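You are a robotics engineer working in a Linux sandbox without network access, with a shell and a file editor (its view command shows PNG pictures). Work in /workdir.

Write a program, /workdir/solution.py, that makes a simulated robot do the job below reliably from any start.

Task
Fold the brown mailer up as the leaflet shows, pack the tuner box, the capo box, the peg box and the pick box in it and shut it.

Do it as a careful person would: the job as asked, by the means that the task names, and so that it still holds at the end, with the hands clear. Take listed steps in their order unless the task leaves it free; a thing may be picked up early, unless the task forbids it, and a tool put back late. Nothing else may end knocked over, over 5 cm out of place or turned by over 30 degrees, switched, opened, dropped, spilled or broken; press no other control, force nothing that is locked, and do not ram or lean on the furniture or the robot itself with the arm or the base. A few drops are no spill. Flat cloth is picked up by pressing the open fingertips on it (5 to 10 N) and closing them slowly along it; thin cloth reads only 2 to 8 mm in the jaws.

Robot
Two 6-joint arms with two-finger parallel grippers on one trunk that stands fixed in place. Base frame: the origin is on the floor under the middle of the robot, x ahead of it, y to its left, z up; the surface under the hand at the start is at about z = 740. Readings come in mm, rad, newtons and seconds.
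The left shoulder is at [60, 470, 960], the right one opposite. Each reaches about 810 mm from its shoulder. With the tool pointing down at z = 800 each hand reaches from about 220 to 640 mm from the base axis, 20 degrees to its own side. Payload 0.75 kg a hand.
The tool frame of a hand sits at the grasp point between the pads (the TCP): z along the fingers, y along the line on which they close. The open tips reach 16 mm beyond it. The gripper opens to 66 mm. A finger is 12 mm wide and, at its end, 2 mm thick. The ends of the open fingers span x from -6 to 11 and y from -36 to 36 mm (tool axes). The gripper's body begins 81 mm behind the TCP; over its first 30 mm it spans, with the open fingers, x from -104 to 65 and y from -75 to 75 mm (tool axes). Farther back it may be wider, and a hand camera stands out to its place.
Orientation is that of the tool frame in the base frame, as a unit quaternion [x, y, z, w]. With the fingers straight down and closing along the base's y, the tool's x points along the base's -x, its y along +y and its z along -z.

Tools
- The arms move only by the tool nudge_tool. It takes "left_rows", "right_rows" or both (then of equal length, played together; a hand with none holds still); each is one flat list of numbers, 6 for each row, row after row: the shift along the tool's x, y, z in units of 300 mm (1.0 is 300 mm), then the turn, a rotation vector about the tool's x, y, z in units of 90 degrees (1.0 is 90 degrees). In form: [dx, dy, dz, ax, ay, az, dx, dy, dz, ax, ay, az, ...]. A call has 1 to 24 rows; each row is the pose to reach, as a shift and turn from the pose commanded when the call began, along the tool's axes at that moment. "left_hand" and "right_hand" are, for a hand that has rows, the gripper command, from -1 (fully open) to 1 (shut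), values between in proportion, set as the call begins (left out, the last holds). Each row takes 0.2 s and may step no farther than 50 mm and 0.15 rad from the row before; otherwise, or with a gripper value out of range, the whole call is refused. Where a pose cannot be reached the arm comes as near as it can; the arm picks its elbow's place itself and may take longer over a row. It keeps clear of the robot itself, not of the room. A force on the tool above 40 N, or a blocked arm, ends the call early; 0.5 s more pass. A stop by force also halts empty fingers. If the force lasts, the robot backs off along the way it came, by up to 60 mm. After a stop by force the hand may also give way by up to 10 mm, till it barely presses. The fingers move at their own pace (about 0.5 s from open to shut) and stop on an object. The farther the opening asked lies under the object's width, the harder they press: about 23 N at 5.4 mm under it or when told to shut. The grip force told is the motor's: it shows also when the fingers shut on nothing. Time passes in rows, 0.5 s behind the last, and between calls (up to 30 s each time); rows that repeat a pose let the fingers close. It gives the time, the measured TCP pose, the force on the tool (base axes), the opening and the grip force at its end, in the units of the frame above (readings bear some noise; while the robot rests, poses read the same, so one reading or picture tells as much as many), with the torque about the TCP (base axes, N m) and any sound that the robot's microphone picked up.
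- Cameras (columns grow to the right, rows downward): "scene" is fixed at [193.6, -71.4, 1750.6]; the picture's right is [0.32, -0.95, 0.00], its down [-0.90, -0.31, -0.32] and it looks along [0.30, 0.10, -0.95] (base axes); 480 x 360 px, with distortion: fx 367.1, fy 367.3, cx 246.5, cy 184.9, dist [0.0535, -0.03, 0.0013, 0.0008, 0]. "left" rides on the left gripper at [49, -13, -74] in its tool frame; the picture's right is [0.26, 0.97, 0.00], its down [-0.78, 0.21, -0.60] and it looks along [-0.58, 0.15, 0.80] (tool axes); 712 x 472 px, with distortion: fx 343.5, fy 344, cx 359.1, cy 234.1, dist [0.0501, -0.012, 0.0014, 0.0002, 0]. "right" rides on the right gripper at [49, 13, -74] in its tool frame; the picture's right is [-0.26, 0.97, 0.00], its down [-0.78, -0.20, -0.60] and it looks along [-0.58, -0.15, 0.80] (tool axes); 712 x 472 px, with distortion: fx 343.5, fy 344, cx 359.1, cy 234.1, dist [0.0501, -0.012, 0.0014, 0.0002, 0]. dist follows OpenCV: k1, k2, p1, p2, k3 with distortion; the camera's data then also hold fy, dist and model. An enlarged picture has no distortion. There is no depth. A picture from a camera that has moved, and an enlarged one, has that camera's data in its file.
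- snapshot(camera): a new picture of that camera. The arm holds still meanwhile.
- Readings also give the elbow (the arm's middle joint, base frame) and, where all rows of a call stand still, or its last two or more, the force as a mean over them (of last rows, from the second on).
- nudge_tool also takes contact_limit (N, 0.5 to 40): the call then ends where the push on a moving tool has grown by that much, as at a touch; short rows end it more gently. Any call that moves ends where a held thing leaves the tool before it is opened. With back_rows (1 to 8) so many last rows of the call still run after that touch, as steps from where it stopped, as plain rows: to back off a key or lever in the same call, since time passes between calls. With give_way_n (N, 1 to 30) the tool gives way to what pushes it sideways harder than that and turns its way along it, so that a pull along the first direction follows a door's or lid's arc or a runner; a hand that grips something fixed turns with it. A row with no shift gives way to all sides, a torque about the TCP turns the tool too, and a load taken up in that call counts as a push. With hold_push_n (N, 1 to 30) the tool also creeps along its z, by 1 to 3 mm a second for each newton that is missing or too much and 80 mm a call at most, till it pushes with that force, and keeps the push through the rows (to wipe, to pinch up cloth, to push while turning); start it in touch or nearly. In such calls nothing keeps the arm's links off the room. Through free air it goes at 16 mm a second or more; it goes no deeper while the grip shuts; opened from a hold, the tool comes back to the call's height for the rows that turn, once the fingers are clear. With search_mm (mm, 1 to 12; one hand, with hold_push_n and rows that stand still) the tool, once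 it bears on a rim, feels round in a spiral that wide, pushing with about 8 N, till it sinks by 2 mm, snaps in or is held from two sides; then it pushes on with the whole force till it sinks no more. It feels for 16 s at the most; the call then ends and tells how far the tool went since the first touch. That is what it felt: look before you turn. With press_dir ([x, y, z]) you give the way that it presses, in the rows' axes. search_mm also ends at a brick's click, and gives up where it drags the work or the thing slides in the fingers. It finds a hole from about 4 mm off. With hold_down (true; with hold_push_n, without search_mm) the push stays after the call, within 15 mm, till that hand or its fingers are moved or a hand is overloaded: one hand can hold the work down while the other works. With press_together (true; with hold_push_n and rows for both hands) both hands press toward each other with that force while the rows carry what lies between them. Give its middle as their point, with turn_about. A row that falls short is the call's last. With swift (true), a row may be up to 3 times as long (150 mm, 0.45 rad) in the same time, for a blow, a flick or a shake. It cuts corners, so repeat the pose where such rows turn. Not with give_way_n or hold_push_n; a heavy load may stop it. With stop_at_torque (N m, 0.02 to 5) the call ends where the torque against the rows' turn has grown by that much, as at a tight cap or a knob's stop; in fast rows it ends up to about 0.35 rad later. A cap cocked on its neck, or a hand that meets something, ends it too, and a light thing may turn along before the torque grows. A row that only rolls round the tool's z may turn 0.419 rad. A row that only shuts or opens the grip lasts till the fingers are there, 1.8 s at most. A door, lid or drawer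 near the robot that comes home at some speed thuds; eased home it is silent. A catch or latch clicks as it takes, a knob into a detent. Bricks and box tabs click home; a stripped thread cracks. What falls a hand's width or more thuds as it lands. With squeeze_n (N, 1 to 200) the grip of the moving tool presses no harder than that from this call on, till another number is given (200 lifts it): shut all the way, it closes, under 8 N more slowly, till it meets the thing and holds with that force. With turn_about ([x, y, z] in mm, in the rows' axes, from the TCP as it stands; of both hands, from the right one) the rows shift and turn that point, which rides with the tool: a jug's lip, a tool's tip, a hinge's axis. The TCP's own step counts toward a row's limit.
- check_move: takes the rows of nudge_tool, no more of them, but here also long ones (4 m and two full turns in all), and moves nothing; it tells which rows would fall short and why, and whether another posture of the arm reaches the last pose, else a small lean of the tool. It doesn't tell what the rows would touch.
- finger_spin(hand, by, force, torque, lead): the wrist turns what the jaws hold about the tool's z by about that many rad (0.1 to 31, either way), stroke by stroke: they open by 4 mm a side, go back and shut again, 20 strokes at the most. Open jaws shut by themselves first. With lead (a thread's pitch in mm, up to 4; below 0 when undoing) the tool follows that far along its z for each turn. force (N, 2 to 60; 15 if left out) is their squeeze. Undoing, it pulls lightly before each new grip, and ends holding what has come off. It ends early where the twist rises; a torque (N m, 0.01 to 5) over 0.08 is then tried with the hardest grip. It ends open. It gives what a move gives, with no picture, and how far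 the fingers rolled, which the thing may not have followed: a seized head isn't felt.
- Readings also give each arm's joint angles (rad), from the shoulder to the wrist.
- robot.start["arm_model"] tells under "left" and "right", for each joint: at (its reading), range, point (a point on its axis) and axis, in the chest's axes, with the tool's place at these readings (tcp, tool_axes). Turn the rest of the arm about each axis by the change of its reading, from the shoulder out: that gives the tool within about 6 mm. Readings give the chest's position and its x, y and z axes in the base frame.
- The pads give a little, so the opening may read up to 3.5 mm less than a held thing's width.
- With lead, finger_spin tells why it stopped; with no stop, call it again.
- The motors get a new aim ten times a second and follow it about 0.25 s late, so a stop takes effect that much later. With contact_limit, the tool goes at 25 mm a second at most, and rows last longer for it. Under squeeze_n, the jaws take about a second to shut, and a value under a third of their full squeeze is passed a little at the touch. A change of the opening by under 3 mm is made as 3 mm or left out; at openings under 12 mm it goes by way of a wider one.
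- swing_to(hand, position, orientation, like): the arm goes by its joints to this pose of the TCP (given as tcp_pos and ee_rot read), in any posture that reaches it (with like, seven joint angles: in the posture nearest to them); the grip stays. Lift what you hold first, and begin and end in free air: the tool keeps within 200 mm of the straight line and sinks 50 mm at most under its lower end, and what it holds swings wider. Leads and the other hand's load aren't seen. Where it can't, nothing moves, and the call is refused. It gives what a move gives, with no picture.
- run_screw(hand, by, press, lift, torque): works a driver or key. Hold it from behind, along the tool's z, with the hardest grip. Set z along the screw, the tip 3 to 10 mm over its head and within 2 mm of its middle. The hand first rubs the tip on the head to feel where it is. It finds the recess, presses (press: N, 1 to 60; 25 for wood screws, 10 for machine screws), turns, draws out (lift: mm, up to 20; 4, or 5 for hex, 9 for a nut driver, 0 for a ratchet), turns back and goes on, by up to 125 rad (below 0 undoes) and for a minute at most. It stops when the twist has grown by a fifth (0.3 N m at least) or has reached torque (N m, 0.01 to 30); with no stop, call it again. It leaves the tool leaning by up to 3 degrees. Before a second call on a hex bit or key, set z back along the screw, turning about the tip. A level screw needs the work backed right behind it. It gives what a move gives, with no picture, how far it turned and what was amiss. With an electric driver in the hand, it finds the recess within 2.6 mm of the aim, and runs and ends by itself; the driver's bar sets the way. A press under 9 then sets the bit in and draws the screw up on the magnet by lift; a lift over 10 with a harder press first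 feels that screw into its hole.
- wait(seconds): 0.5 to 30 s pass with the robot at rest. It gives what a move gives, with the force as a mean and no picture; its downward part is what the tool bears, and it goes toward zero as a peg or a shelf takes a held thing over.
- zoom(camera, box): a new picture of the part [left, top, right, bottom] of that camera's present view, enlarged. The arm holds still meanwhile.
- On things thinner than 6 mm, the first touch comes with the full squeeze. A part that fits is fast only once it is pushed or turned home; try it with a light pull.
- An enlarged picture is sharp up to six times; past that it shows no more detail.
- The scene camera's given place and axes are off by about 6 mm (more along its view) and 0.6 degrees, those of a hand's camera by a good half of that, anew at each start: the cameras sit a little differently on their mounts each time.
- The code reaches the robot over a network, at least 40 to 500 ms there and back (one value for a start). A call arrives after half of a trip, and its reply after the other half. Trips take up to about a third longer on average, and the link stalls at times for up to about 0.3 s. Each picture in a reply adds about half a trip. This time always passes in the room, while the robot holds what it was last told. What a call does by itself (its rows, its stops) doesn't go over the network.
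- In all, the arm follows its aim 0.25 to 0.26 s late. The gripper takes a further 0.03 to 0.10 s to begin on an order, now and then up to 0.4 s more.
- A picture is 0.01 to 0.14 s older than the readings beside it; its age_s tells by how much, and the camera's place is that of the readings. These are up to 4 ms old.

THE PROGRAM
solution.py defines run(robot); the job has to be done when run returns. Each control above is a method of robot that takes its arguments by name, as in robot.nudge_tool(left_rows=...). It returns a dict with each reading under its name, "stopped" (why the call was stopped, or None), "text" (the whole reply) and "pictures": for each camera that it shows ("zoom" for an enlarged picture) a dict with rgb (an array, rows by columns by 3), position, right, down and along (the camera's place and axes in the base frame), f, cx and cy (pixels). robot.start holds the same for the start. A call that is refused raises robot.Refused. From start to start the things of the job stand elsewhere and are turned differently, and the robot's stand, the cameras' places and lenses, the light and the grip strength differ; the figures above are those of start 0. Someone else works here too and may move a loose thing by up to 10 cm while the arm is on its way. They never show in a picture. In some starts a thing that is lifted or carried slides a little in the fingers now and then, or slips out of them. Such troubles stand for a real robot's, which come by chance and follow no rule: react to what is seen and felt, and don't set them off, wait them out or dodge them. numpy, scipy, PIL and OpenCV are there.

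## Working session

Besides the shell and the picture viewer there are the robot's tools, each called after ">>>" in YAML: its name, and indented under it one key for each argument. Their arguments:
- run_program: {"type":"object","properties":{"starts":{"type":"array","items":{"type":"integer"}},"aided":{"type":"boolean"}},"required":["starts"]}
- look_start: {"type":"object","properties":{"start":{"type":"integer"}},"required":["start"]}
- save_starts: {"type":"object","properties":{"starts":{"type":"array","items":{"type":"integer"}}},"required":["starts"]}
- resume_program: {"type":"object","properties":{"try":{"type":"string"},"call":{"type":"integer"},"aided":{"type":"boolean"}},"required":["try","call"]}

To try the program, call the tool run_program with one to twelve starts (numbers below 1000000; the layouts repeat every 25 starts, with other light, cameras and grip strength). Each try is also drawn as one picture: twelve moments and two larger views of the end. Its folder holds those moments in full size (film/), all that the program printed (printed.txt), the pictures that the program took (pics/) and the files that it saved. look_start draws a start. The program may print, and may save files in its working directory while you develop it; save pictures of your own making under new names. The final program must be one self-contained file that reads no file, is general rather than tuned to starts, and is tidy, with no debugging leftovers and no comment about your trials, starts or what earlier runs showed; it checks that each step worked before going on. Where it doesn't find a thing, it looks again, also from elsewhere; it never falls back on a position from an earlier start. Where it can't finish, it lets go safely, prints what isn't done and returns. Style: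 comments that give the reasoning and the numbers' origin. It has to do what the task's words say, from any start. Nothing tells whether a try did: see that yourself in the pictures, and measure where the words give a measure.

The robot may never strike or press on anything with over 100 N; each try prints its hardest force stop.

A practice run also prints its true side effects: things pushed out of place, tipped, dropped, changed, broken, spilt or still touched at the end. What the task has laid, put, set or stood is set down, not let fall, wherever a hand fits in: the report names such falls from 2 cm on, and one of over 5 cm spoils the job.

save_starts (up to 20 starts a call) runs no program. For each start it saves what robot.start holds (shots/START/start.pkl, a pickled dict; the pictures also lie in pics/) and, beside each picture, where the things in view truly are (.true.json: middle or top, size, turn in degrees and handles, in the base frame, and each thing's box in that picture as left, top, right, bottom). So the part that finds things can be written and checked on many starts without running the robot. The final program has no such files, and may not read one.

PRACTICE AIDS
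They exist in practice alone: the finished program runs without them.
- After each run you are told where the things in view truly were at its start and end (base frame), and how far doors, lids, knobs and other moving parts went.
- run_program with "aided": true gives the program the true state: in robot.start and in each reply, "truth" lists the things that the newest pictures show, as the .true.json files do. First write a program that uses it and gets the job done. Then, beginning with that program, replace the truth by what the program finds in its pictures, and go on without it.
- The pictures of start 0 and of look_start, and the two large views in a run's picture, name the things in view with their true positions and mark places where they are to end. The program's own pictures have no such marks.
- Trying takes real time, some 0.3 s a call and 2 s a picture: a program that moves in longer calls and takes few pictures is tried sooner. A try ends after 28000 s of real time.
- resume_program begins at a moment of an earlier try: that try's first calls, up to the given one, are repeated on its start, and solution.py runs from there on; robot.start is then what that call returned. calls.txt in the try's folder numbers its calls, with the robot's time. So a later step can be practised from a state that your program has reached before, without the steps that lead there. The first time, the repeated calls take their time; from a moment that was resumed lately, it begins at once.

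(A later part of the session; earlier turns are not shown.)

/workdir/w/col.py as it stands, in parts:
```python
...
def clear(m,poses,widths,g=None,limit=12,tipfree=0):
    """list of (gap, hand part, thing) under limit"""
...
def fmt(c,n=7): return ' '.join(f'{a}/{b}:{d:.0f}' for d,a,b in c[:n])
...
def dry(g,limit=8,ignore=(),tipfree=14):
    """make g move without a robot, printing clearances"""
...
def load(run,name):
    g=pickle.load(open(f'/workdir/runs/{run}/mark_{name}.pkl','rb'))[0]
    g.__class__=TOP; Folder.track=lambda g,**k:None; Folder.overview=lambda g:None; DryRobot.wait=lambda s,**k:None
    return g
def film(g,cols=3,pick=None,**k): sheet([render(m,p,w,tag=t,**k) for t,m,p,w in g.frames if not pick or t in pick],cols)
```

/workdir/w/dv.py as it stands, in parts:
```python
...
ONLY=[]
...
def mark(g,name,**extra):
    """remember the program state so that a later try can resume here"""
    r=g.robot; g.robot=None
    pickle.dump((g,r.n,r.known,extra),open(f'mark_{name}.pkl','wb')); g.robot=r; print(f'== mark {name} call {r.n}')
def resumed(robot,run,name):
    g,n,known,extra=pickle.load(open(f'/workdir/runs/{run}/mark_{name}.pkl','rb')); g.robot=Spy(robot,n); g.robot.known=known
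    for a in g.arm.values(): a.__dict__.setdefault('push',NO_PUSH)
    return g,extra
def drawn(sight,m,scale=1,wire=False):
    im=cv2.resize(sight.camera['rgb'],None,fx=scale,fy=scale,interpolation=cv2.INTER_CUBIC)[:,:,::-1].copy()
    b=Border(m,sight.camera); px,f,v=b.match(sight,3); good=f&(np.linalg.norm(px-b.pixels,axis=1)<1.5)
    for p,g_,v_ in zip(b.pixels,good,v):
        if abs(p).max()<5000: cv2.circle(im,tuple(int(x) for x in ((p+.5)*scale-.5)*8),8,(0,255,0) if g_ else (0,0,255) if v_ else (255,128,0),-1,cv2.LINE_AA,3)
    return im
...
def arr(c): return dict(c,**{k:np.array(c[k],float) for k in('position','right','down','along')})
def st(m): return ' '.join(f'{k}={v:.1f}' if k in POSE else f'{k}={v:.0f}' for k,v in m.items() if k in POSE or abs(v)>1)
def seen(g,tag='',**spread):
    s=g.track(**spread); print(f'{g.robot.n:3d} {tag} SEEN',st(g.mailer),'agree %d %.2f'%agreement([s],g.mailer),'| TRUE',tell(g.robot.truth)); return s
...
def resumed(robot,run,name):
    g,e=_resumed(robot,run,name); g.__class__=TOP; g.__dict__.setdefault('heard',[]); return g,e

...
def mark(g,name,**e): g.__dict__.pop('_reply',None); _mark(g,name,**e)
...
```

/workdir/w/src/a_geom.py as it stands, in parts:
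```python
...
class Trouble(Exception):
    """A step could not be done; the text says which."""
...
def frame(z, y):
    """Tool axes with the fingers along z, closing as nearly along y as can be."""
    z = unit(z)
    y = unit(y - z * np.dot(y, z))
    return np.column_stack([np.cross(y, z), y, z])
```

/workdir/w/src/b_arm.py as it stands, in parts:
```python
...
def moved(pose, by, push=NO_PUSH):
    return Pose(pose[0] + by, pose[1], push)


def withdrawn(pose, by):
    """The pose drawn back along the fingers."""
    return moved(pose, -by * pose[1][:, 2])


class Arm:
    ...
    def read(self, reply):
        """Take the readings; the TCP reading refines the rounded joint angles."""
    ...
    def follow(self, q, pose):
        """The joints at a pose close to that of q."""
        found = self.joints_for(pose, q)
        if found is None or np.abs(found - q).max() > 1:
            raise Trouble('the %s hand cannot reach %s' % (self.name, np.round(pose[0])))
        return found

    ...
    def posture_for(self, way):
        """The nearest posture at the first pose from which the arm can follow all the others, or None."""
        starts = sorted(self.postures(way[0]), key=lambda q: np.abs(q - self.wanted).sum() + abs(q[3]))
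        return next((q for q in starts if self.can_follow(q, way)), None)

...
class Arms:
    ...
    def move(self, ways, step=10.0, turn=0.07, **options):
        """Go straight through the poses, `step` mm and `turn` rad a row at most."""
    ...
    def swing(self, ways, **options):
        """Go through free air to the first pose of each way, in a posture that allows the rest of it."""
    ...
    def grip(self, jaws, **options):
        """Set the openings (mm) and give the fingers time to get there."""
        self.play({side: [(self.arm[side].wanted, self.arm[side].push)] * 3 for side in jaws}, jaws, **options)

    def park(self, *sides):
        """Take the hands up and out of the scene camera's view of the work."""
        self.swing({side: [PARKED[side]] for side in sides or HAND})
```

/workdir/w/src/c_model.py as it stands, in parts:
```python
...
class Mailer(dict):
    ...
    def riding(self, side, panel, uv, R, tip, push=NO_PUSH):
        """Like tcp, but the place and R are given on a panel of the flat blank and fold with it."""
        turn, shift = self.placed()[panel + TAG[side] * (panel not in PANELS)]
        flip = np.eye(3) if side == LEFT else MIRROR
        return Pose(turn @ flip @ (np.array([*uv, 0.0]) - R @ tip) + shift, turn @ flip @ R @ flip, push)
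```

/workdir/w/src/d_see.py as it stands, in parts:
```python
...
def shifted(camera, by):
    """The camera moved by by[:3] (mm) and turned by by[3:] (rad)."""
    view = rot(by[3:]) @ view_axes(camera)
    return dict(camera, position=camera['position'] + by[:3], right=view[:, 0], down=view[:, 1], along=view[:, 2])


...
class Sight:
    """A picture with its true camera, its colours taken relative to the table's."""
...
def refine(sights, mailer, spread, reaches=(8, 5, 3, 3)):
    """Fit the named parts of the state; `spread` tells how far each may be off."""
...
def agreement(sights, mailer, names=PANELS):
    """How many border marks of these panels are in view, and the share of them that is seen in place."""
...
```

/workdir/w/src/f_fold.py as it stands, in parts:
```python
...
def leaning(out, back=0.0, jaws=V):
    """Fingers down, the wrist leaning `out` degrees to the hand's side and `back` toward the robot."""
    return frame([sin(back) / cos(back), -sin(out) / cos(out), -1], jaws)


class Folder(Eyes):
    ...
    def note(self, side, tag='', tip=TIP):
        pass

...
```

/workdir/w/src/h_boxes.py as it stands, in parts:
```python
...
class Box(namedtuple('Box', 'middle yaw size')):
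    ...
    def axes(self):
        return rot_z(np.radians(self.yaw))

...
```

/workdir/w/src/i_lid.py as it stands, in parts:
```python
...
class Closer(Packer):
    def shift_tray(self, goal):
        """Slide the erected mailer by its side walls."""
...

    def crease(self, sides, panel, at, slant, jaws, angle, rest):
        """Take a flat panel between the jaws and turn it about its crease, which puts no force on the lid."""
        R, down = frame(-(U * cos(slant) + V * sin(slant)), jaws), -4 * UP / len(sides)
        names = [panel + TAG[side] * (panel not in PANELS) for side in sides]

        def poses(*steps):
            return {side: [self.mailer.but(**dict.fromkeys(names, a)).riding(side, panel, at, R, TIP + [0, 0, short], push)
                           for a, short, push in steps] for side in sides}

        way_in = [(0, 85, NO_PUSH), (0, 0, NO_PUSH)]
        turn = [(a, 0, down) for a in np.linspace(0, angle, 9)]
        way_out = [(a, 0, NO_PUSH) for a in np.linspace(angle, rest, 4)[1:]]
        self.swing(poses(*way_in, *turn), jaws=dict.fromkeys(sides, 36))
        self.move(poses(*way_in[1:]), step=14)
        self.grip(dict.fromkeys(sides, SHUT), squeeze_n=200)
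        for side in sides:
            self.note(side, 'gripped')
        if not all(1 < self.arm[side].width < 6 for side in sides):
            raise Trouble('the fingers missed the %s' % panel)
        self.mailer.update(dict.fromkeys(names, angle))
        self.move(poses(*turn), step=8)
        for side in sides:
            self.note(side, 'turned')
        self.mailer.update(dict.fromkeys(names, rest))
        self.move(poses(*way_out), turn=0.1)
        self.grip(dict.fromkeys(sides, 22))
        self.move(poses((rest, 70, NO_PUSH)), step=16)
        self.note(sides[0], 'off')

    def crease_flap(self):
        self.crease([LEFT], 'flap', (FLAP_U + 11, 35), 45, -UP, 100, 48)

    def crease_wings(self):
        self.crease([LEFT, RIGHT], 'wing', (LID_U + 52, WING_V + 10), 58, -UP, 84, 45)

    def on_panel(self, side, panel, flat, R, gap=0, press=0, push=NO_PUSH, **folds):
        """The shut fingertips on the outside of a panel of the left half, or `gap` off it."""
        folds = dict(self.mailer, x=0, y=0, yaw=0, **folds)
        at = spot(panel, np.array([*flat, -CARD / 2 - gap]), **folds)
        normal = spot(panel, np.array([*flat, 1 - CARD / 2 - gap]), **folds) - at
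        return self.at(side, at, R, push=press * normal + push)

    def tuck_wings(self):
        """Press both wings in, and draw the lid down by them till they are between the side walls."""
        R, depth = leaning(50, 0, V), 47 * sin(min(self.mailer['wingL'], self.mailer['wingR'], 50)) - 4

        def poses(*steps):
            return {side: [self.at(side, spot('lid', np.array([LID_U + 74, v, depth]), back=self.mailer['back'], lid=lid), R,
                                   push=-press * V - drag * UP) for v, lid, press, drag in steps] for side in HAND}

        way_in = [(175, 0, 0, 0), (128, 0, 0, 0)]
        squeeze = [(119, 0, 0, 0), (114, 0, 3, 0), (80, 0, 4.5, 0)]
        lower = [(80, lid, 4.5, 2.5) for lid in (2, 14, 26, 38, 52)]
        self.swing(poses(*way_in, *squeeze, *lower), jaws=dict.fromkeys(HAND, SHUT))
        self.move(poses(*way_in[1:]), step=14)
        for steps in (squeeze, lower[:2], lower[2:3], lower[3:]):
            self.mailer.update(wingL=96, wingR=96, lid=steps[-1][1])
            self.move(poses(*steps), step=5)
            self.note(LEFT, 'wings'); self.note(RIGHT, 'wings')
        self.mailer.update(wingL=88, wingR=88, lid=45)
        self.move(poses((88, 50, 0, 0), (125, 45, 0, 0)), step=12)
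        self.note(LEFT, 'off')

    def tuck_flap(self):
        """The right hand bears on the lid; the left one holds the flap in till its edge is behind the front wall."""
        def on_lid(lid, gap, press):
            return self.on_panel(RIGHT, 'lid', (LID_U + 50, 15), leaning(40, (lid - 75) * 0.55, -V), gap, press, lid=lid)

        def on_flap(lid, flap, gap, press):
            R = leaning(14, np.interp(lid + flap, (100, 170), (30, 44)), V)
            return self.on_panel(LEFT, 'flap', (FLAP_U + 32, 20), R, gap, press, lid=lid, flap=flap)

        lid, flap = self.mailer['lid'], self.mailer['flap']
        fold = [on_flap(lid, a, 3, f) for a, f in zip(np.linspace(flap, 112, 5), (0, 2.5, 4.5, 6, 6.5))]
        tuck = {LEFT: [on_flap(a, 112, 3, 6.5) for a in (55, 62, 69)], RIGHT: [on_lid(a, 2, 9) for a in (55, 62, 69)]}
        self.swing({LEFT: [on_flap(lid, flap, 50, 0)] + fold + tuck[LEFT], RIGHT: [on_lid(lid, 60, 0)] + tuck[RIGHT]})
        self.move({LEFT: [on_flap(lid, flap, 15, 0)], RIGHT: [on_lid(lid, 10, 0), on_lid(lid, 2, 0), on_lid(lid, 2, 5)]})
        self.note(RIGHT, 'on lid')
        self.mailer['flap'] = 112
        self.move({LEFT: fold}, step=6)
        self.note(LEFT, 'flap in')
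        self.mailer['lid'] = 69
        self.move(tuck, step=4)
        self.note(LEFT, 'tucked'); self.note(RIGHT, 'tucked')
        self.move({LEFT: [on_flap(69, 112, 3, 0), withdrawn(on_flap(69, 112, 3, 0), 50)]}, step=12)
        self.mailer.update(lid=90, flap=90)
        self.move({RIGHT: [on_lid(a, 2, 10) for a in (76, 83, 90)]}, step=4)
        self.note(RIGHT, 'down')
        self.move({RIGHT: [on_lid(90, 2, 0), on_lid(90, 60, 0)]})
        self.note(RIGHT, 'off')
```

```bash
cd /workdir/w; cat > t4.py <<'E'
from col import *
import itertools
g=load('060_start12','flap')
base=g.mailer.but(x=430,y=0,yaw=0,lid=0,back=89)
def pose(m,side,s,d,sl,toe,short=0,jaws=-UP):
    z=-(U*cos(sl)+V*sin(sl))*cos(toe)+UP*sin(toe)
    return m.riding(side,'wing',(LID_U+s,WING_V+d),frame(z,jaws),TIP+[0,0,short])
for flap in (47,0):
  for s,d,sl,toe in ((74,30,20,8),(74,34,30,8),(74,34,40,8),(76,26,35,10),(70,36,35,6),(78,30,35,12)):
    print('flap',flap,'s,d,slant,toe',s,d,sl,toe)
    for W,L,w,short in ((0,0,30,0),(45,0,2,0),(91,0,2,0),(91,48,2,0),(91,48,12,0),(91,48,12,40)):
        m=base.but(flap=flap,wingL=W,wingR=W,lid=L)
        c=[x for x in clear(m,{k:pose(m,k,s,d,sl,toe,short) for k in HAND},dict.fromkeys(HAND,w),g,limit=22,tipfree=0) if not x[2].startswith('wing') and x[1][0]=='L']
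        print('   ',W,L,w,short,fmt(c,6))
E
python t4.py
```

```text
flap 47 s,d,slant,toe 74 30 20 8
    0 0 30 0 Lf+/lid:22 Lf-/lid:22
    45 0 2 0 Lf-/flap:11 Lf+/flap:20 Lf-/lid:22
    91 0 2 0 Lf-/flap:-9 Lf+/flap:13 Lf-/lid:22
    91 48 2 0 Lf-/flap:-9 Lf+/flap:13 Lf+/innerL:18 Lf-/innerL:18 Lf+/topL:18 Lf-/topL:18
    91 48 12 0 Lf-/flap:-11 Lf+/flap:17 Lf+/innerL:18 Lf-/innerL:18 Lf+/topL:18 Lf-/topL:18
    91 48 12 40 Lf-/flap:3 Lf+/flap:17
flap 47 s,d,slant,toe 74 34 30 8
    0 0 30 0 
    45 0 2 0 
    91 0 2 0 Lf-/flap:4 Lf+/flap:14
    91 48 2 0 Lf-/flap:4 Lmotor/deck:10 Lf+/topL:14 Lf-/topL:14 Lf+/innerL:14 Lf-/innerL:14
    91 48 12 0 Lf-/flap:3 Lmotor/deck:10 Lf+/topL:14 Lf-/topL:14 Lf+/innerL:14 Lf-/innerL:14
    91 48 12 40 Lmotor/deck:10 Lf-/flap:18 Lf+/flap:21
flap 47 s,d,slant,toe 74 34 40 8
    0 0 30 0 
    45 0 2 0 
    91 0 2 0 Lf-/flap:15 Lf+/flap:19
    91 48 2 0 Lmotor/deck:-12 Lf+/outerL:7 Lf+/front:7 Lf-/front:7 Lf+/topL:7 Lf-/topL:7
    91 48 12 0 Lmotor/deck:-12 Lf+/outerL:7 Lf+/front:7 Lf+/topL:7 Lf+/innerL:7 Lf-/front:8
    91 48 12 40 Lmotor/deck:-27 Lf+/outerL:19 Lf-/outerL:19 Lf+/front:20 Lf-/front:20 Lf+/innerL:20
flap 47 s,d,slant,toe 76 26 35 10
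    0 0 30 0 Lf+/lid:16 Lf-/lid:16
    45 0 2 0 Lf-/lid:16 Lf+/lid:17 Lf-/flap:22
    91 0 2 0 Lf-/flap:2 Lf+/flap:14 Lf-/lid:16 Lf+/lid:16
    91 48 2 0 Lmotor/deck:-0 Lf-/flap:2 Lf+/flap:14 Lf-/lid:16 Lf+/lid:16 Lf+/outerL:17
    91 48 12 0 Lmotor/deck:-0 Lf-/flap:2 Lf+/lid:16 Lf-/lid:16 Lf+/outerL:17 Lf-/outerL:17
    91 48 12 40 Lmotor/deck:-0 Lf-/flap:16 Lf+/flap:20
flap 47 s,d,slant,toe 70 36 35 6
    0 0 30 0 
    45 0 2 0 
    91 0 2 0 Lf-/flap:12 Lf+/flap:17
    91 48 2 0 Lmotor/deck:-10 Lf+/outerL:6 Lf+/innerL:6 Lf+/topL:6 Lf-/innerL:6 Lf-/topL:6
    91 48 12 0 Lmotor/deck:-10 Lf+/outerL:6 Lf+/innerL:6 Lf+/topL:6 Lf+/front:7 Lf-/front:7
    91 48 12 40 Lmotor/deck:-10 Lf+/outerL:19 Lf-/outerL:19 Lf+/topL:19 Lf-/topL:19 Lf+/innerL:19
flap 47 s,d,slant,toe 78 30 35 12
    0 0 30 0 Lf+/lid:20 Lf-/lid:20
    45 0 2 0 Lf-/lid:20 Lf+/lid:20
    91 0 2 0 Lf-/flap:6 Lf+/flap:15 Lf-/lid:20 Lf+/lid:20
    91 48 2 0 Lmotor/deck:-2 Lf-/flap:6 Lf+/flap:15 Lf+/outerL:16 Lf-/outerL:16 Lf+/innerL:16
    91 48 12 0 Lmotor/deck:-2 Lf-/flap:5 Lf+/outerL:16 Lf-/outerL:16 Lf+/innerL:16 Lf+/topL:16
    91 48 12 40 Lmotor/deck:-2 Lf-/flap:19
flap 0 s,d,slant,toe 74 30 20 8
    0 0 30 0 Lf+/lid:22 Lf-/lid:22
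    45 0 2 0 Lf-/lid:22
    91 0 2 0 Lf-/lid:22
    91 48 2 0 Lf+/innerL:18 Lf-/innerL:18 Lf+/topL:18 Lf-/topL:18 Lf+/outerL:19 Lf-/outerL:19
    91 48 12 0 Lf+/innerL:18 Lf-/innerL:18 Lf+/topL:18 Lf-/topL:18 Lf+/outerL:19 Lf-/outerL:19
    91 48 12 40 
flap 0 s,d,slant,toe 74 34 30 8
    0 0 30 0 
    45 0 2 0 
    91 0 2 0 
    91 48 2 0 Lmotor/deck:10 Lf+/topL:14 Lf-/topL:14 Lf+/innerL:14 Lf-/innerL:14 Lf+/outerL:14
    91 48 12 0 Lmotor/deck:10 Lf+/topL:14 Lf-/topL:14 Lf+/innerL:14 Lf-/innerL:14 Lf+/outerL:14
    91 48 12 40 Lmotor/deck:10
flap 0 s,d,slant,toe 74 34 40 8
    0 0 30 0 
    45 0 2 0 
    91 0 2 0 
    91 48 2 0 Lmotor/deck:-12 Lf+/outerL:7 Lf+/front:7 Lf-/front:7 Lf+/topL:7 Lf-/topL:7
    91 48 12 0 Lmotor/deck:-12 Lf+/outerL:7 Lf+/front:7 Lf+/topL:7 Lf+/innerL:7 Lf-/front:8
    91 48 12 40 Lmotor/deck:-27 Lf+/outerL:19 Lf-/outerL:19 Lf+/front:20 Lf-/front:20 Lf+/innerL:20
flap 0 s,d,slant,toe 76 26 35 10
    0 0 30 0 Lf+/lid:16 Lf-/lid:16
    45 0 2 0 Lf-/lid:16 Lf+/lid:17
    91 0 2 0 Lf-/lid:16 Lf+/lid:16
    91 48 2 0 Lmotor/deck:-0 Lf-/lid:16 Lf+/lid:16 Lf+/outerL:17 Lf-/outerL:17 Lf+/innerL:17
    91 48 12 0 Lmotor/deck:-0 Lf+/lid:16 Lf-/lid:16 Lf+/outerL:17 Lf-/outerL:17 Lf+/innerL:17
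    91 48 12 40 Lmotor/deck:-0
flap 0 s,d,slant,toe 70 36 35 6
    0 0 30 0 
    45 0 2 0 
    91 0 2 0 
    91 48 2 0 Lmotor/deck:-10 Lf+/outerL:6 Lf+/innerL:6 Lf+/topL:6 Lf-/innerL:6 Lf-/topL:6
    91 48 12 0 Lmotor/deck:-10 Lf+/outerL:6 Lf+/innerL:6 Lf+/topL:6 Lf+/front:7 Lf-/front:7
    91 48 12 40 Lmotor/deck:-10 Lf+/outerL:19 Lf-/outerL:19 Lf+/topL:19 Lf-/topL:19 Lf+/innerL:19
flap 0 s,d,slant,toe 78 30 35 12
    0 0 30 0 Lf+/lid:20 Lf-/lid:20
    45 0 2 0 Lf-/lid:20 Lf+/lid:20
    91 0 2 0 Lf-/lid:20 Lf+/lid:20
    91 48 2 0 Lmotor/deck:-2 Lf+/outerL:16 Lf-/outerL:16 Lf+/innerL:16 Lf+/topL:16 Lf-/innerL:16
    91 48 12 0 Lmotor/deck:-2 Lf+/outerL:16 Lf-/outerL:16 Lf+/innerL:16 Lf+/topL:16 Lf-/innerL:16
    91 48 12 40 Lmotor/deck:-2
```

```bash
cd /workdir/w; python - <<'E'
s=open('src/i_lid.py').read()
a=s.index('    def crease(self'); b=s.index('    def on_panel')
s=s[:a]+'''    def crease_flap(self):
        """Take the flap between the jaws and turn it about its crease, which puts no force on the lid."""
        R = frame(-U - V, -UP)

        def pose(flap, short=0, push=NO_PUSH):
            return self.mailer.but(flap=flap).riding(LEFT, 'flap', (FLAP_U + 11, 35), R, TIP + [0, 0, short], push)

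        turn = [pose(a, 0, -4 * UP) for a in np.linspace(0, 100, 9)]
        self.swing({LEFT: [pose(0, 85), *turn]}, jaws={LEFT: 36})
        self.move({LEFT: [pose(0)]}, step=14)
        self.grip({LEFT: SHUT}, squeeze_n=200)
        self.note(LEFT, 'gripped')
        if not 1 < self.arm[LEFT].width < 6:
            raise Trouble('the fingers missed the flap')
        self.mailer['flap'] = 100
        self.move({LEFT: turn}, step=8)
        self.note(LEFT, 'turned')
        self.mailer['flap'] = 48
        self.move({LEFT: [pose(a) for a in (82, 65, 48)]}, turn=0.1)
        self.grip({LEFT: 22})
        self.move({LEFT: [pose(48, 70)]}, step=16)

    def tuck_wings(self):
        """Grip both wings from above, fold them, and lower the lid by them till they are between the side walls."""
        def poses(*steps):
            ways = {side: [] for side in HAND}
            for wing, lid, short, down in steps:
                toe = 8 * wing / 92
                R = frame(-(U * cos(31) + V * sin(31)) * cos(toe) + UP * sin(toe), -UP)
                state = self.mailer.but(wingL=wing, wingR=wing, lid=lid)
                for side in HAND:
                    ways[side].append(state.riding(side, 'wing', (LID_U + 73, WING_V + 34), R, TIP + [0, 0, short], -down * UP))
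            return ways

        rest, lid = min(self.mailer['wingL'], self.mailer['wingR']), self.mailer['lid']
        fold = [(wing, lid, 0, 2) for wing in np.linspace(rest, 92, 7)]
        lower = [(92, a, 0, down) for a, down in zip(np.linspace(lid, 50, 5), (4, 3.5, 3, 2.5, 2))]
        self.swing(poses((rest, lid, 85, 0), *fold, *lower), jaws=dict.fromkeys(HAND, 30))
        self.move(poses((rest, lid, 0, 0)), step=14)
        self.grip(dict.fromkeys(HAND, SHUT), squeeze_n=200)
        self.note(LEFT, 'gripped'); self.note(RIGHT, 'gripped')
        if not all(1 < arm.width < 6 for arm in self.arm.values()):
            raise Trouble('the fingers missed a wing')
        for steps in (fold, lower[:3], lower[3:]):
            self.mailer.update(wingL=92, wingR=92, lid=steps[-1][1])
            self.move(poses(*steps), step=6, turn=0.06)
            self.note(LEFT, 'wings'); self.note(RIGHT, 'wings')
        self.robot.wait(seconds=3)
        self.mailer.update(wingL=89, wingR=89, lid=45)
        self.move(poses((90, 47, 0, 0)), jaws=dict.fromkeys(HAND, 12))
        self.note(LEFT, 'opened')
        off = poses((90, 45, 34, 0))
        self.move({side: [way[0], moved(way[0], self.mailer.axes() @ [0, 70 * side, 20])] for side, way in off.items()}, step=12)
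        self.note(LEFT, 'off')

'''+s[b:]
a=s.rindex('    def tuck_wings'); b=s.index('    def tuck_flap')
s=s[:a]+s[b:]
a=s.index('    def tuck_flap')
s=s[:a]+'''    def tuck_flap(self):
        """The right hand bears on the lid; the left one holds the flap in till its edge is behind the front wall."""
        def on_lid(lid, gap, press):
            return self.on_panel(RIGHT, 'lid', (LID_U + 50, 0), leaning(45, (lid - 70) * 0.3, -V), gap, press, lid=lid)

        def on_flap(lid, flap, gap, press):
            R = leaning(14, np.interp(lid + flap, (100, 170), (30, 44)), V)
            return self.on_panel(LEFT, 'flap', (FLAP_U + 34, 10), R, gap, press, lid=lid, flap=flap)

        lid, flap = self.mailer['lid'], self.mailer['flap']
        fold = [on_flap(lid, a, 3, f) for a, f in zip(np.linspace(flap, 116, 5), (1, 3, 4.5, 6, 6))]
        tuck = {LEFT: [on_flap(a, 116, 3, 6) for a in (55, 62, 69)], RIGHT: [on_lid(a, 2, 8) for a in (55, 62, 69)]}
        shut = [on_lid(a, 2, 10) for a in (76, 83, 90)]
        self.swing({LEFT: [on_flap(lid, flap, 50, 0)] + fold + tuck[LEFT], RIGHT: [on_lid(lid, 60, 0)] + tuck[RIGHT] + shut},
                   jaws=dict.fromkeys(HAND, SHUT))
        self.move({LEFT: [on_flap(lid, flap, 15, 0)], RIGHT: [on_lid(lid, 10, 0), on_lid(lid, 2, 0), on_lid(lid, 2, 4)]})
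        self.note(RIGHT, 'on lid')
        self.mailer['flap'] = 116
        self.move({LEFT: fold[:3]}, step=6)
        self.note(LEFT, 'flap in')
        self.move({LEFT: fold[3:]}, step=6)
        self.note(LEFT, 'flap in')
        self.mailer['lid'] = 69
        self.move(tuck, step=4)
        self.note(LEFT, 'tucked'); self.note(RIGHT, 'tucked')
        self.move({LEFT: [on_flap(69, 112, 3, 0), withdrawn(on_flap(69, 112, 3, 0), 50)]}, step=12)
        self.note(RIGHT, 'alone')
        self.mailer.update(lid=90, flap=90)
        self.move({RIGHT: shut}, step=4)
        self.note(RIGHT, 'down')
        self.move({RIGHT: [on_lid(90, 2, 0), on_lid(90, 60, 0)]})
        self.note(RIGHT, 'off')
'''
open('src/i_lid.py','w').write(s)
E
cat > /workdir/solution.py <<'E'
import sys
sys.path.insert(0,'/workdir/w')
from col import *
def run(robot):
    g,_=resumed(robot,'060_start12','shifted')
    ONLY[:]='back lid flap wingL wingR front'.split()
    g.shift_tray(dict(x=440,y=0,yaw=0)); g.park(); seen(g); mark(g,'shifted')
    g.crease_flap(); g.park(LEFT); seen(g,flap=10,lid=3); mark(g,'flap')
    g.tuck_wings(); g.park(); s=seen(g,x=12,lid=10,flap=5); mark(g,'tucked')
    if agreement([s],g.mailer)[1]>0.3:
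        g.tuck_flap(); g.park(); seen(g,lid=10); mark(g,'shut')
E
cat > t1.py <<'E'
from col import *
g=dry(load('060_start12','shifted'),ignore=('floor',),tipfree=12,limit=14); g.heard=[]; g.shut_width=8
g.shift_tray(dict(x=440,y=0,yaw=0)); g.park(); g.shut_width=2
g.ignore={'flap'}; g.crease_flap(); g.ignore=set(); g.park(LEFT)
try: 
    g.ignore={'wingL','wingR'}; g.tuck_wings(); g.ignore=set(); g.park(); g.shut_width=0; g.tuck_flap(); g.park()
finally: film(g,4,size=(330,270),scale=.7)
E
python t1.py
```

```text
shift_tray:19 n=29    
shift_tray:20 n=7 Lf+/front:-5@6 Rf-/front:-4@6   
shift_tray:21 n=3 Lf+/front:-5@0 Rf-/front:-4@0 Lf+/innerL:-1@0 Lf+/topL:-1@0 Rf+/outerR:-1@0 Rf+/topR:0@0   
shift_tray:23 n=7 Lf+/innerL:-1@0 Lf+/topL:-1@0 Rf+/outerR:-1@0 Lf+/front:-0@0 Rf-/innerR:0@6 Rf+/topR:0@0   
shift_tray:24 n=3 Rcam/wingR:9@0 Lcam/wingL:9@0 Rcam/lid:10@0 Lcam/lid:10@0 Lf+/innerL:11@0 Rf-/innerR:11@0   
shift_tray:25 n=5 Lcam/wingL:10@0 Rcam/wingR:10@0 Lcam/lid:10@0 Rcam/lid:10@0 Lcam/flap:13@4 Rcam/flap:13@4   
<module>:3 n=44    
crease_flap:35 n=30   q4=0.03 
crease_flap:36 n=7    
crease_flap:37 n=3    
crease_flap:42 n=33 Lf-/lid:11@32 Lbar/topL:11@32 Lbar/outerL:11@32 Lbar/innerL:11@32 Lf+/lid:13@32 Lbar/frontearL:14@32 JUMP0.32 q4=0.26 
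crease_flap:45 n=10 Lf-/lid:12@0 Lf+/lid:13@0 JUMP0.49 q4=0.27 
crease_flap:46 n=3   q4=0.27 
crease_flap:47 n=5   q4=0.27 
<module>:4 n=22   q4=0.01 
tuck_wings:64 n=16    
tuck_wings:65 n=7    
tuck_wings:66 n=3    
tuck_wings:72 n=31 Lf-/flap:4@30 Rf+/flap:4@30   
tuck_wings:72 n=9 Lf-/flap:-13@4 Rf+/flap:-13@4 Rf+/lid:-6@0 Lf-/lid:-6@0 Rf-/lid:1@0 Lf+/lid:1@0   
tuck_wings:72 n=8 Rf+/flap:-13@2 Lf-/flap:-13@2 Rf+/lid:-6@0 Lf-/lid:-6@0 Rf-/lid:1@0 Lf+/lid:1@0   
tuck_wings:76 n=1 Lf-/flap:10@0 Rf+/flap:10@0   
tuck_wings:79 n=10 Lf-/flap:12@0 Rf+/flap:12@0   
<module>:6 n=21    
tuck_flap:102 n=35   q4=0.01 
tuck_flap:104 n=7 Rf+/lid:-2@6 Rf-/lid:3@6 Rf+/wingR:6@6 Rbar/lid:13@6 Rbar/wingR:13@6 Rf+/flap:14@6   
tuck_flap:107 n=7 Rf+/lid:-2@0 Rf-/lid:3@0 Rf+/wingR:6@0 Rbar/lid:13@0 Rbar/wingR:13@0 Rf+/flap:14@0   
tuck_flap:109 n=4 Rf+/lid:-2@0 Rf-/lid:3@0 Rf+/wingR:6@0 Rbar/lid:13@0 Rbar/wingR:13@0 Rf+/flap:14@0   
tuck_flap:112 n=13 Lf+/lid:-2@6 Lf+/flap:-2@6 Lf-/lid:0@6 Lf-/flap:0@6 Rf+/lid:2@12 Rf-/lid:7@12   
tuck_flap:114 n=6 Rf+/lid:2@0 Lf+/flap:6@0 Lf-/flap:7@0 Rf-/lid:7@0 Lf+/lid:11@0 Lf-/lid:11@0   
tuck_flap:117 n=6 Rf+/lid:5@5 Rf-/lid:13@5   
tuck_flap:119 n=8 Rf+/lid:5@0 Rf-/lid:13@0   
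<module>:6 n=34   q4=0.03 
```

```bash
cd /workdir/w; sed -i 's/leaning(45, (lid - 70) \* 0.3, -V)/leaning(48, (lid - 90) * 0.42, -V)/' src/i_lid.py; cat > t4.py <<'E'
from col import *
g=load('060_start12','flap')
for x in (425,440,455):
 for sl in (30,38,45,52,60):
  for jaws in (-UP,UP):
    m=g.mailer.but(x=x,y=0,yaw=0,lid=0,back=89)
    R=frame(-U*cos(sl)-V*sin(sl),jaws)
    way=[m.but(flap=a).riding(LEFT,'flap',(FLAP_U+11,35 if sl<50 else 50),R,TIP) for a in np.linspace(0,105,36)]
    q=g.arm[LEFT].posture_for(way)
    if q is None: print(x,sl,jaws[2],'none'); continue
    Q=[q]
    for p in way[1:]: Q.append(g.arm[LEFT].follow(Q[-1],p))
    Q=np.array(Q)
    c=[k for k in clear(m.but(flap=105),{LEFT:way[-1]},{LEFT:2},g,limit=22) if k[2]!='flap']
    print(x,sl,jaws[2],'q4 %.2f jump %.2f'%(abs(Q[:,4]).min(),abs(np.diff(Q,axis=0)).max()),fmt(c,4))
E
python t4.py
```

```text
425 30 -1.0 q4 0.14 jump 0.45 Lbar/innerL:-1 Lbar/topL:-1 Lbar/outerL:1 Lbar/frontearL:3
425 30 1.0 none
425 38 -1.0 none
425 38 1.0 none
425 45 -1.0 q4 0.25 jump 0.32 Lbar/outerL:3 Lbar/topL:3 Lf-/lid:3 Lbar/innerL:3
425 45 1.0 none
425 52 -1.0 q4 0.46 jump 0.17 Lf-/lid:2 Lf+/lid:3 Lf-/wingL:8 Lbar/topL:8
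425 52 1.0 q4 0.40 jump 0.16 Lf+/lid:3 Lf-/lid:3 Lf+/wingL:9 Lbar/outerL:10
425 60 -1.0 q4 0.65 jump 0.12 Lf-/lid:2 Lf+/lid:3 Lf-/wingL:4 Lf+/wingL:8
425 60 1.0 q4 0.60 jump 0.11 Lf+/lid:3 Lf-/lid:3 Lf+/wingL:5 Lf-/wingL:8
440 30 -1.0 q4 0.12 jump 0.46 Lbar/innerL:-1 Lbar/topL:-1 Lbar/outerL:1 Lbar/frontearL:3
440 30 1.0 none
440 38 -1.0 none
440 38 1.0 none
440 45 -1.0 q4 0.26 jump 0.30 Lbar/outerL:3 Lbar/topL:3 Lf-/lid:3 Lbar/innerL:3
440 45 1.0 none
440 52 -1.0 q4 0.46 jump 0.17 Lf-/lid:2 Lf+/lid:3 Lf-/wingL:8 Lbar/topL:8
440 52 1.0 q4 0.41 jump 0.16 Lf+/lid:3 Lf-/lid:3 Lf+/wingL:9 Lbar/outerL:10
440 60 -1.0 q4 0.66 jump 0.11 Lf-/lid:2 Lf+/lid:3 Lf-/wingL:4 Lf+/wingL:8
440 60 1.0 q4 0.60 jump 0.11 Lf+/lid:3 Lf-/lid:3 Lf+/wingL:5 Lf-/wingL:8
455 30 -1.0 q4 0.12 jump 0.51 Lbar/innerL:-1 Lbar/topL:-1 Lbar/outerL:1 Lbar/frontearL:3
455 30 1.0 none
455 38 -1.0 q4 0.09 jump 0.98 Lbar/innerL:-1 Lbar/topL:-1 Lbar/outerL:0 Lbar/frontearL:2
455 38 1.0 none
455 45 -1.0 q4 0.27 jump 0.30 Lbar/outerL:3 Lbar/topL:3 Lf-/lid:3 Lbar/innerL:3
455 45 1.0 none
455 52 -1.0 q4 0.47 jump 0.16 Lf-/lid:2 Lf+/lid:3 Lf-/wingL:8 Lbar/topL:8
455 52 1.0 q4 0.42 jump 0.16 Lf+/lid:3 Lf-/lid:3 Lf+/wingL:9 Lbar/outerL:10
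455 60 -1.0 q4 0.66 jump 0.11 Lf-/lid:2 Lf+/lid:3 Lf-/wingL:4 Lf+/wingL:8
455 60 1.0 q4 0.61 jump 0.11 Lf+/lid:3 Lf-/lid:3 Lf+/wingL:5 Lf-/wingL:8
```

```bash
cd /workdir/w; sed -i 's/R = frame(-U - V, -UP)/R = frame(-U * cos(52) - V * sin(52), -UP)/; s/(FLAP_U + 11, 35)/(FLAP_U + 12, 50)/' src/i_lid.py; python t1.py | tail -26
```

```text
crease_flap:35 n=29   q4=0.02 
crease_flap:36 n=7    
crease_flap:37 n=3 Lf+/lid:13@0 Lf-/lid:13@0   
crease_flap:42 n=33 Lf-/lid:9@32 Lf-/wingL:10@32 Lf+/lid:11@32 Lf+/wingL:13@32   
crease_flap:45 n=10 Lf-/lid:10@0 Lf+/lid:11@0 Lf-/wingL:12@0 Lf+/wingL:13@0 JUMP0.29  
crease_flap:46 n=3 Lf+/lid:13@0 Lf-/lid:13@0   
crease_flap:47 n=5    
<module>:4 n=23   q4=0.05 
tuck_wings:64 n=16    
tuck_wings:65 n=7    
tuck_wings:66 n=3    
tuck_wings:72 n=31 Lf-/flap:4@30 Rf+/flap:4@30   
tuck_wings:72 n=9 Lf-/flap:-13@4 Rf+/flap:-13@4 Rf+/lid:-6@0 Lf-/lid:-6@0 Rf-/lid:1@0 Lf+/lid:1@0   
tuck_wings:72 n=8 Rf+/flap:-13@2 Lf-/flap:-13@2 Rf+/lid:-6@0 Lf-/lid:-6@0 Rf-/lid:1@0 Lf+/lid:1@0   
tuck_wings:76 n=1 Lf-/flap:10@0 Rf+/flap:10@0   
tuck_wings:79 n=10 Lf-/flap:12@0 Rf+/flap:12@0   
<module>:6 n=21    
tuck_flap:102 n=35   q4=0.03 
tuck_flap:104 n=7 Rf+/lid:0@6 Rf-/lid:6@6 Rf+/wingR:10@6   
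tuck_flap:107 n=7 Rf+/lid:0@0 Rf-/lid:6@0 Rf+/wingR:10@0   
tuck_flap:109 n=4 Rf+/lid:0@0 Rf-/lid:6@0 Rf+/wingR:10@0 Lf+/flap:14@3   
tuck_flap:112 n=13 Lf+/lid:-2@6 Lf+/flap:-2@6 Lf-/lid:0@6 Lf-/flap:0@6 Rf+/lid:2@12 Rf-/lid:11@12   
tuck_flap:114 n=6 Rf+/lid:2@0 Lf+/flap:6@0 Lf-/flap:7@0 Lf+/lid:11@0 Rf-/lid:11@0 Lf-/lid:11@0   
tuck_flap:117 n=6 Rf+/lid:6@5   
tuck_flap:119 n=8 Rf+/lid:6@0   
<module>:6 n=34   q4=0.01 
```

>>> resume_program:
  try: "060_start12"
  call: 423
  aided: true

```text
start 12: the program ran to its end; ended at 1341 s after 46 calls; force stops 0; side effects: none; picture: runs/062_start12/film.png
truly, at the start (base frame, mm): brown mailer middle [364.0, 46.0, 741.0], turned -64.0 degrees; tuner box middle [396.0, 298.0, 750.0], turned -52.0 degrees; brown mailer inside top [368.0, 48.0, 743.0], turned -64.0 degrees; capo box middle [679.0, 251.0, 749.0], turned -105.0 degrees; peg box middle [641.0, -289.0, 750.0], turned -62.0 degrees; pick box middle [402.0, -353.0, 749.0], turned -76.0 degrees; brown mailer right front ear middle [339.0, -92.0, 741.0], turned to -0.0 degrees (shut 90.0, open 0.0); brown mailer right inner wall middle [444.0, -120.0, 741.0], turned to 0.0 degrees (shut 90.0, open 0.0); brown mailer right wall top middle [431.0, -92.0, 741.0], turned to 0.0 degrees (shut 90.0, open 0.0); brown mailer right outer wall middle [417.0, -64.0, 741.0], turned to -0.0 degrees (shut 90.0, open 0.0); brown mailer right back ear middle [488.0, -21.0, 741.0], turned to 0.0 degrees (shut 90.0, open 0.0); brown mailer left outer wall middle [311.0, 156.0, 741.0], turned to -0.0 degrees (shut 90.0, open 0.0); brown mailer left wall top middle [297.0, 185.0, 741.0], turned to 0.0 degrees (shut 90.0, open 0.0); brown mailer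 front wall middle [289.0, 10.0, 741.0], turned to 0.0 degrees (shut 90.0, open 0.0); brown mailer left back ear middle [389.0, 185.0, 741.0], turned to 0.0 degrees (shut 90.0, open 0.0); brown mailer left front ear middle [240.0, 114.0, 741.0], turned to -0.0 degrees (shut 90.0, open 0.0)
truly, at the end (base frame, mm): brown mailer middle [383.0, 19.0, 741.0], turned -120.0 degrees; tuner box middle [386.0, 51.0, 753.0], turned -122.0 degrees; brown mailer inside top [387.0, 17.0, 743.0], turned -120.0 degrees; capo box middle [434.0, 39.0, 752.0], turned -126.0 degrees; peg box middle [397.0, -18.0, 753.0], turned -119.0 degrees; pick box middle [351.0, -11.0, 752.0], turned -118.0 degrees; brown mailer right lid wing middle [358.0, -76.0, 847.0], turned to 49.9 degrees (shut 90.0, open 0.0); brown mailer left lid wing middle [452.0, 90.0, 847.0], turned to 49.4 degrees (shut 90.0, open 0.0); brown mailer left front ear middle [401.0, 113.0, 769.0], turned to 89.5 degrees (shut 90.0, open 0.0); brown mailer left wall top middle [428.0, 98.0, 799.0], turned to 82.8 degrees (shut 90.0, open 0.0); brown mailer tuck flap middle [384.0, 19.0, 904.0], turned to 68.0 degrees (shut 90.0, open 0.0); brown mailer left outer wall middle [429.0, 101.0, 770.0], turned to 89.5 degrees (shut 90.0, open 0.0); brown mailer right wall top middle [338.0, -59.0, 799.0], turned to 83.0 degrees (shut 90.0, open 0.0); brown mailer left inner wall middle [426.0, 94.0, 771.0], turned to 96.4 degrees (shut 90.0, open 0.0); brown mailer right outer wall middle [337.0, -62.0, 770.0], turned to 89.5 degrees (shut 90.0, open 0.0); brown mailer right inner wall middle [340.0, -56.0, 771.0], turned to 96.3 degrees (shut 90.0, open 0.0)
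truly, parts that move: brown mailer right front ear turns from 90 (shut) to 0 (open) degrees: -0 at the start, -0 to 89.5 on the way, 89.5 at the end; brown mailer right inner wall turns from 90 (shut) to 0 (open) degrees: 0 at the start, 0 to 97.6 on the way, 96.3 at the end; brown mailer right wall top turns from 90 (shut) to 0 (open) degrees: 0 at the start, 0 to 83 on the way, 83 at the end; brown mailer right outer wall turns from 90 (shut) to 0 (open) degrees: -0 at the start, -0 to 89.6 on the way, 89.5 at the end; brown mailer right back ear turns from 90 (shut) to 0 (open) degrees: 0 at the start, 0 to 0 on the way, 0 at the end; brown mailer left outer wall turns from 90 (shut) to 0 (open) degrees: -0 at the start, -0 to 89.6 on the way, 89.5 at the end; brown mailer left wall top turns from 90 (shut) to 0 (open) degrees: 0 at the start, 0 to 82.8 on the way, 82.8 at the end; brown mailer front wall turns from 90 (shut) to 0 (open) degrees: 0 at the start, 0 to 89.5 on the way, 89.5 at the end
5,-5,-2
451 wings l tip [ -6.6  79.9 105.5] lag [3.1 1.  5.4] F [ 0. -2.  1.] w 2.9 sq 20.8 flap=48 wingL=90 wingR=90 @447,-4,-2
451 wings r tip [ -6.1 -80.5 108.5] lag [ 2.7 -0.4  2.4] F [-2. -2.  4.] w 3.1 sq 21.0 flap=48 wingL=90 wingR=90 @447,-4,-2
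452 wings l tip [-22.1  83.   74.9] lag [ 2.6 -2.1  7. ] F [-1.  1.  1.] w 2.9 sq 20.9 flap=48 wingL=88 wingR=88 @447,-3,-1
452 wings r tip [-20.6 -80.3  79.4] lag [ 1.1 -0.6  2.5] F [0. 1. 3.] w 2.9 sq 21.2 flap=48 wingL=88 wingR=88 @447,-3,-1
454 opened l tip [-17.7  81.8  82.9] lag [-0.5  0.3  2.9] F [ 1. -2. -2.] w 11.9 sq 0.1 front=90 wingL=70 wingR=70 @444,-4,-3
455 off l tip [-49.7 157.8 115.3] lag [ 0.2 -1.1  2.5] F [-0.  1. -3.] w 11.9 sq 0.0 flap=48 wingL=70 wingR=70 @444,-4,-3
457  SEEN x=441.0 y=2.1 yaw=-2.6 front=88 back=88 frontearL=89 backearL=89 frontearR=89 backearR=89 outerL=90 topL=83 innerL=97 outerR=90 topR=83 innerR=97 flap=46 lid=42 wingL=89 wingR=89 agree 314 0.37 | TRUE flap=48 wingL=70 wingR=70 @444,-4,-3
== mark tucked call 457
460 on lid r tip [30.9 -7.3 93.3] lag [-3.   7.3  5.4] F [ 2. -1.  0.] w 0.0 sq 16.3 back=91 flap=52 front=90 lid=18 wingL=65 wingR=65 @427,-9,-4
461 flap in l tip [-45.8  11.  120.3] lag [ 3.3 -1.   5.3] F [-3.  0.  3.] w 0.0 sq 16.8 back=91 flap=96 front=90 lid=17 wingL=62 wingR=61 @422,-5,-8
462 flap in l tip [-21.5  16.4 108.7] lag [-7.4 -6.4  1.3] F [-5.  2.  1.] w 0.0 sq 16.5 back=90 flap=123 front=90 lid=10 wingL=50 wingR=50 @418,2,-12
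463 tucked l tip [-20.7  22.3  74.6] lag [-22.3 -12.3  -9. ] F [ 0. -2.  1.] w 0.0 sq 17.0 back=90 flap=106 front=90 lid=10 wingL=49 wingR=50 @387,32,-33 z747 tilt6
463 tucked r tip [-4.9 -6.  53.1] lag [17.7  6.  27.9] F [ 5.  5. -3.] w 0.0 sq 16.6 back=90 flap=106 front=90 lid=10 wingL=49 wingR=50 @387,32,-33 z747 tilt6
464 alone r tip [-5.4 -5.2 53.2] lag [18.2  5.2 27.8] F [ 5.  3. -2.] w 0.0 sq 16.5 back=90 flap=72 front=90 lid=18 wingL=49 wingR=50 @383,19,-30
465 down r tip [ -3.  -11.6  31.8] lag [10.6 11.6 31.7] F [ 6.  4. -3.] w 0.0 sq 16.8 back=90 flap=72 front=90 lid=18 wingL=49 wingR=50 @383,19,-30
466 off r tip [ 11.4   0.2 118. ] lag [-1.7 -0.2  3.4] F [ 6.  7. -3.] w 0.0 sq 16.8 back=90 flap=72 front=90 lid=18 wingL=49 wingR=50 @383,19,-30
469  SEEN x=437.9 y=3.8 yaw=1.2 front=88 back=88 frontearL=89 backearL=89 frontearR=89 backearR=89 outerL=90 topL=83 innerL=97 outerR=90 topR=83 innerR=97 flap=90 lid=87 wingL=89 wingR=89 agree 379 0.05 | TRUE flap=68 wingL=49 wingR=50 @383,19,-30
== mark shut call 469
```

```bash
cd /workdir; head -22 runs/062_start12/printed.txt | cut -c1-200; ls runs/062_start12/pics | tail -8; python - <<'E'
import cv2,glob
f=sorted(glob.glob('/workdir/runs/062_start12/pics/*zoom*.png'))
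print(f)
im=cv2.imread(f[-2]); cv2.imwrite('/workdir/w/a.png',cv2.resize(im,None,fx=1.5,fy=1.5))
E
```

```text
427 walls l tip [-44.1  89.7  39.2] lag [-0.6  0.9 -1.2] F [-2.  1. -1.] w 9.0 sq 21.5 back=89 front=89 wingL=1 @402,-4,-1
427 walls r tip [-43.4 -88.   40.4] lag [ 0.3  0.  -2.4] F [-1. -0.  0.] w 9.1 sq 20.7 back=89 front=89 wingL=1 @402,-4,-1
433  SEEN x=438.4 y=1.9 yaw=0.8 front=88 back=88 frontearL=89 backearL=89 frontearR=89 backearR=89 outerL=90 topL=83 innerL=97 outerR=90 topR=83 innerR=97 agree 287 0.54 | TRUE wingL=1 @442,-4,-1
== mark shifted call 433
437 gripped l tip [ 61.1  49.9 176. ] lag [0.5 0.1 0.4] F [ 2. -1.  0.] w 2.0 sq 21.2 back=89 front=89 lid=-1 wingL=1 @442,-4,-1
439 turned l tip [ 52.2  50.  165.2] lag [-2.9  0.  -2.5] F [ 3. -2.  7.] w 2.0 sq 20.5 back=89 flap=99 front=89 lid=2 wingL=1 @443,-5,-1 z743 tilt2
445  SEEN x=439.5 y=1.4 yaw=-0.2 front=88 back=88 frontearL=89 backearL=89 frontearR=89 backearR=89 outerL=90 topL=83 innerL=97 outerR=90 topR=83 innerR=97 flap=46 lid=2 agree 314 0.72 | TRUE flap=48 
== mark flap call 445
448 gripped l tip [ 58.2 117.3 132. ] lag [-1.2 -1.2 -0.7] F [ 4. -2.  0.] w 2.0 sq 21.1 flap=48 @443,-5,-1
448 gripped r tip [  56.8 -115.   132.2] lag [ 0.2 -1.1 -1. ] F [-2. -0. -0.] w 2.1 sq 21.3 flap=48 @443,-5,-1
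450 wings l tip [ 21.4  79.1 131.9] lag [ 1.7  1.8 -0.8] F [-1.  2.  3.] w 2.9 sq 20.7 flap=48 wingL=89 wingR=88 @445,-5,-2
450 wings r tip [ 23.5 -82.9 132.1] lag [-0.4  2.  -1.1] F [-3. -4.  2.] w 2.9 sq 20.7 flap=48 wingL=89 wingR=88 @445,-5,-2
451 wings l tip [ -6.6  79.9 105.5] lag [3.1 1.  5.4] F [ 0. -2.  1.] w 2.9 sq 20.8 flap=48 wingL=90 wingR=90 @447,-4,-2
451 wings r tip [ -6.1 -80.5 108.5] lag [ 2.7 -0.4  2.4] F [-2. -2.  4.] w 3.1 sq 21.0 flap=48 wingL=90 wingR=90 @447,-4,-2
452 wings l tip [-22.1  83.   74.9] lag [ 2.6 -2.1  7. ] F [-1.  1.  1.] w 2.9 sq 20.9 flap=48 wingL=88 wingR=88 @447,-3,-1
452 wings r tip [-20.6 -80.3  79.4] lag [ 1.1 -0.6  2.5] F [0. 1. 3.] w 2.9 sq 21.2 flap=48 wingL=88 wingR=88 @447,-3,-1
454 opened l tip [-17.7  81.8  82.9] lag [-0.5  0.3  2.9] F [ 1. -2. -2.] w 11.9 sq 0.1 front=90 wingL=70 wingR=70 @444,-4,-3
455 off l tip [-49.7 157.8 115.3] lag [ 0.2 -1.1  2.5] F [-0.  1. -3.] w 11.9 sq 0.0 flap=48 wingL=70 wingR=70 @444,-4,-3
457  SEEN x=441.0 y=2.1 yaw=-2.6 front=88 back=88 frontearL=89 backearL=89 frontearR=89 backearR=89 outerL=90 topL=83 innerL=97 outerR=90 topR=83 innerR=97 flap=46 lid=42 wingL=89 wingR=89 agree 314 0
== mark tucked call 457
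460 on lid r tip [30.9 -7.3 93.3] lag [-3.   7.3  5.4] F [ 2. -1.  0.] w 0.0 sq 16.3 back=91 flap=52 front=90 lid=18 wingL=65 wingR=65 @427,-9,-4
461 flap in l tip [-45.8  11.  120.3] lag [ 3.3 -1.   5.3] F [-3.  0.  3.] w 0.0 sq 16.8 back=91 flap=96 front=90 lid=17 wingL=62 wingR=61 @422,-5,-8
505_zoom.json
505_zoom.png
517_zoom.json
517_zoom.png
530_zoom.json
530_zoom.png
542_zoom.json
542_zoom.png
['/workdir/runs/062_start12/pics/494_zoom.png', '/workdir/runs/062_start12/pics/505_zoom.png', '/workdir/runs/062_start12/pics/517_zoom.png', '/workdir/runs/062_start12/pics/530_zoom.png', '/workdir/runs/062_start12/pics/542_zoom.png']
```

View /workdir/w/a.png

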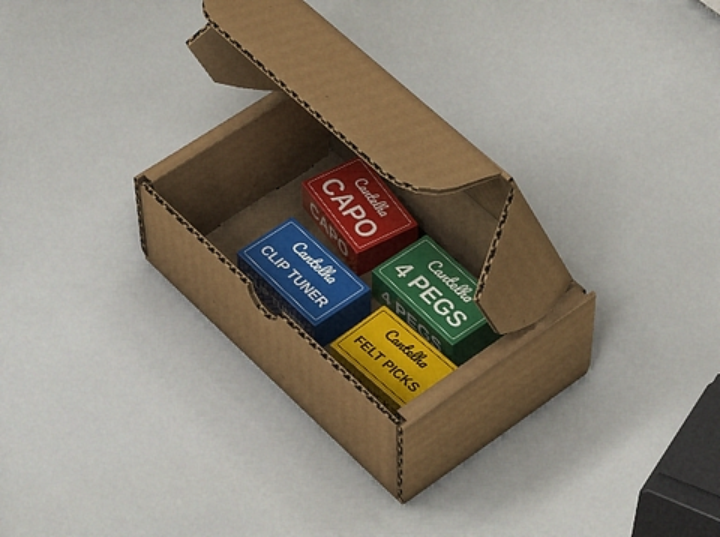

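```bash
cd /workdir/w; cat > t5.py <<'E'
from col import *
import json
g=pickle.load(open('/workdir/runs/062_start12/mark_tucked.pkl','rb'))[0]
c=json.load(open('/workdir/runs/062_start12/pics/530_zoom.json')); print(c.keys())
c=arr(c); c['rgb']=cv2.imread('/workdir/runs/062_start12/pics/530_zoom.png')[:,:,::-1]
s=Sight(shifted(c,g.scene_error))
best=[]
for L in range(10,50,4):
    m=refine([s],g.mailer.but(lid=L,wingL=70,wingR=70),dict(x=3,y=3,yaw=2,lid=5,flap=4,wingL=8,wingR=8))
    best.append((agreement([s],m)[1],m)); print(L,'%.2f'%best[-1][0],st(m)[:24],[round(m[k]) for k in('lid','flap','wingL','wingR')])
m=max(best,key=lambda b:b[0])[1]
cv2.imwrite('a.png',drawn(s,m,2))
E
python t5.py
```

```text
dict_keys(['position', 'right', 'down', 'along', 'f', 'cx', 'cy', 'age_s'])
10 0.34 x=441.0 y=2.1 yaw=-2.7 f [10, 46, 64, 70]
14 0.32 x=441.0 y=2.1 yaw=-2.7 f [17, 46, 59, 70]
18 0.32 x=441.0 y=2.1 yaw=-2.7 f [16, 46, 66, 70]
22 0.39 x=441.0 y=2.0 yaw=-2.7 f [29, 49, 66, 71]
26 0.50 x=441.0 y=2.1 yaw=-2.7 f [26, 45, 74, 77]
30 0.40 x=441.0 y=2.1 yaw=-2.7 f [28, 52, 72, 76]
34 0.37 x=441.0 y=2.1 yaw=-2.7 f [32, 48, 70, 74]
38 0.37 x=441.0 y=2.1 yaw=-2.7 f [38, 47, 70, 68]
42 0.39 x=441.0 y=2.1 yaw=-2.7 f [42, 47, 70, 62]
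46 0.37 x=441.0 y=2.1 yaw=-2.7 f [45, 47, 70, 67]
```

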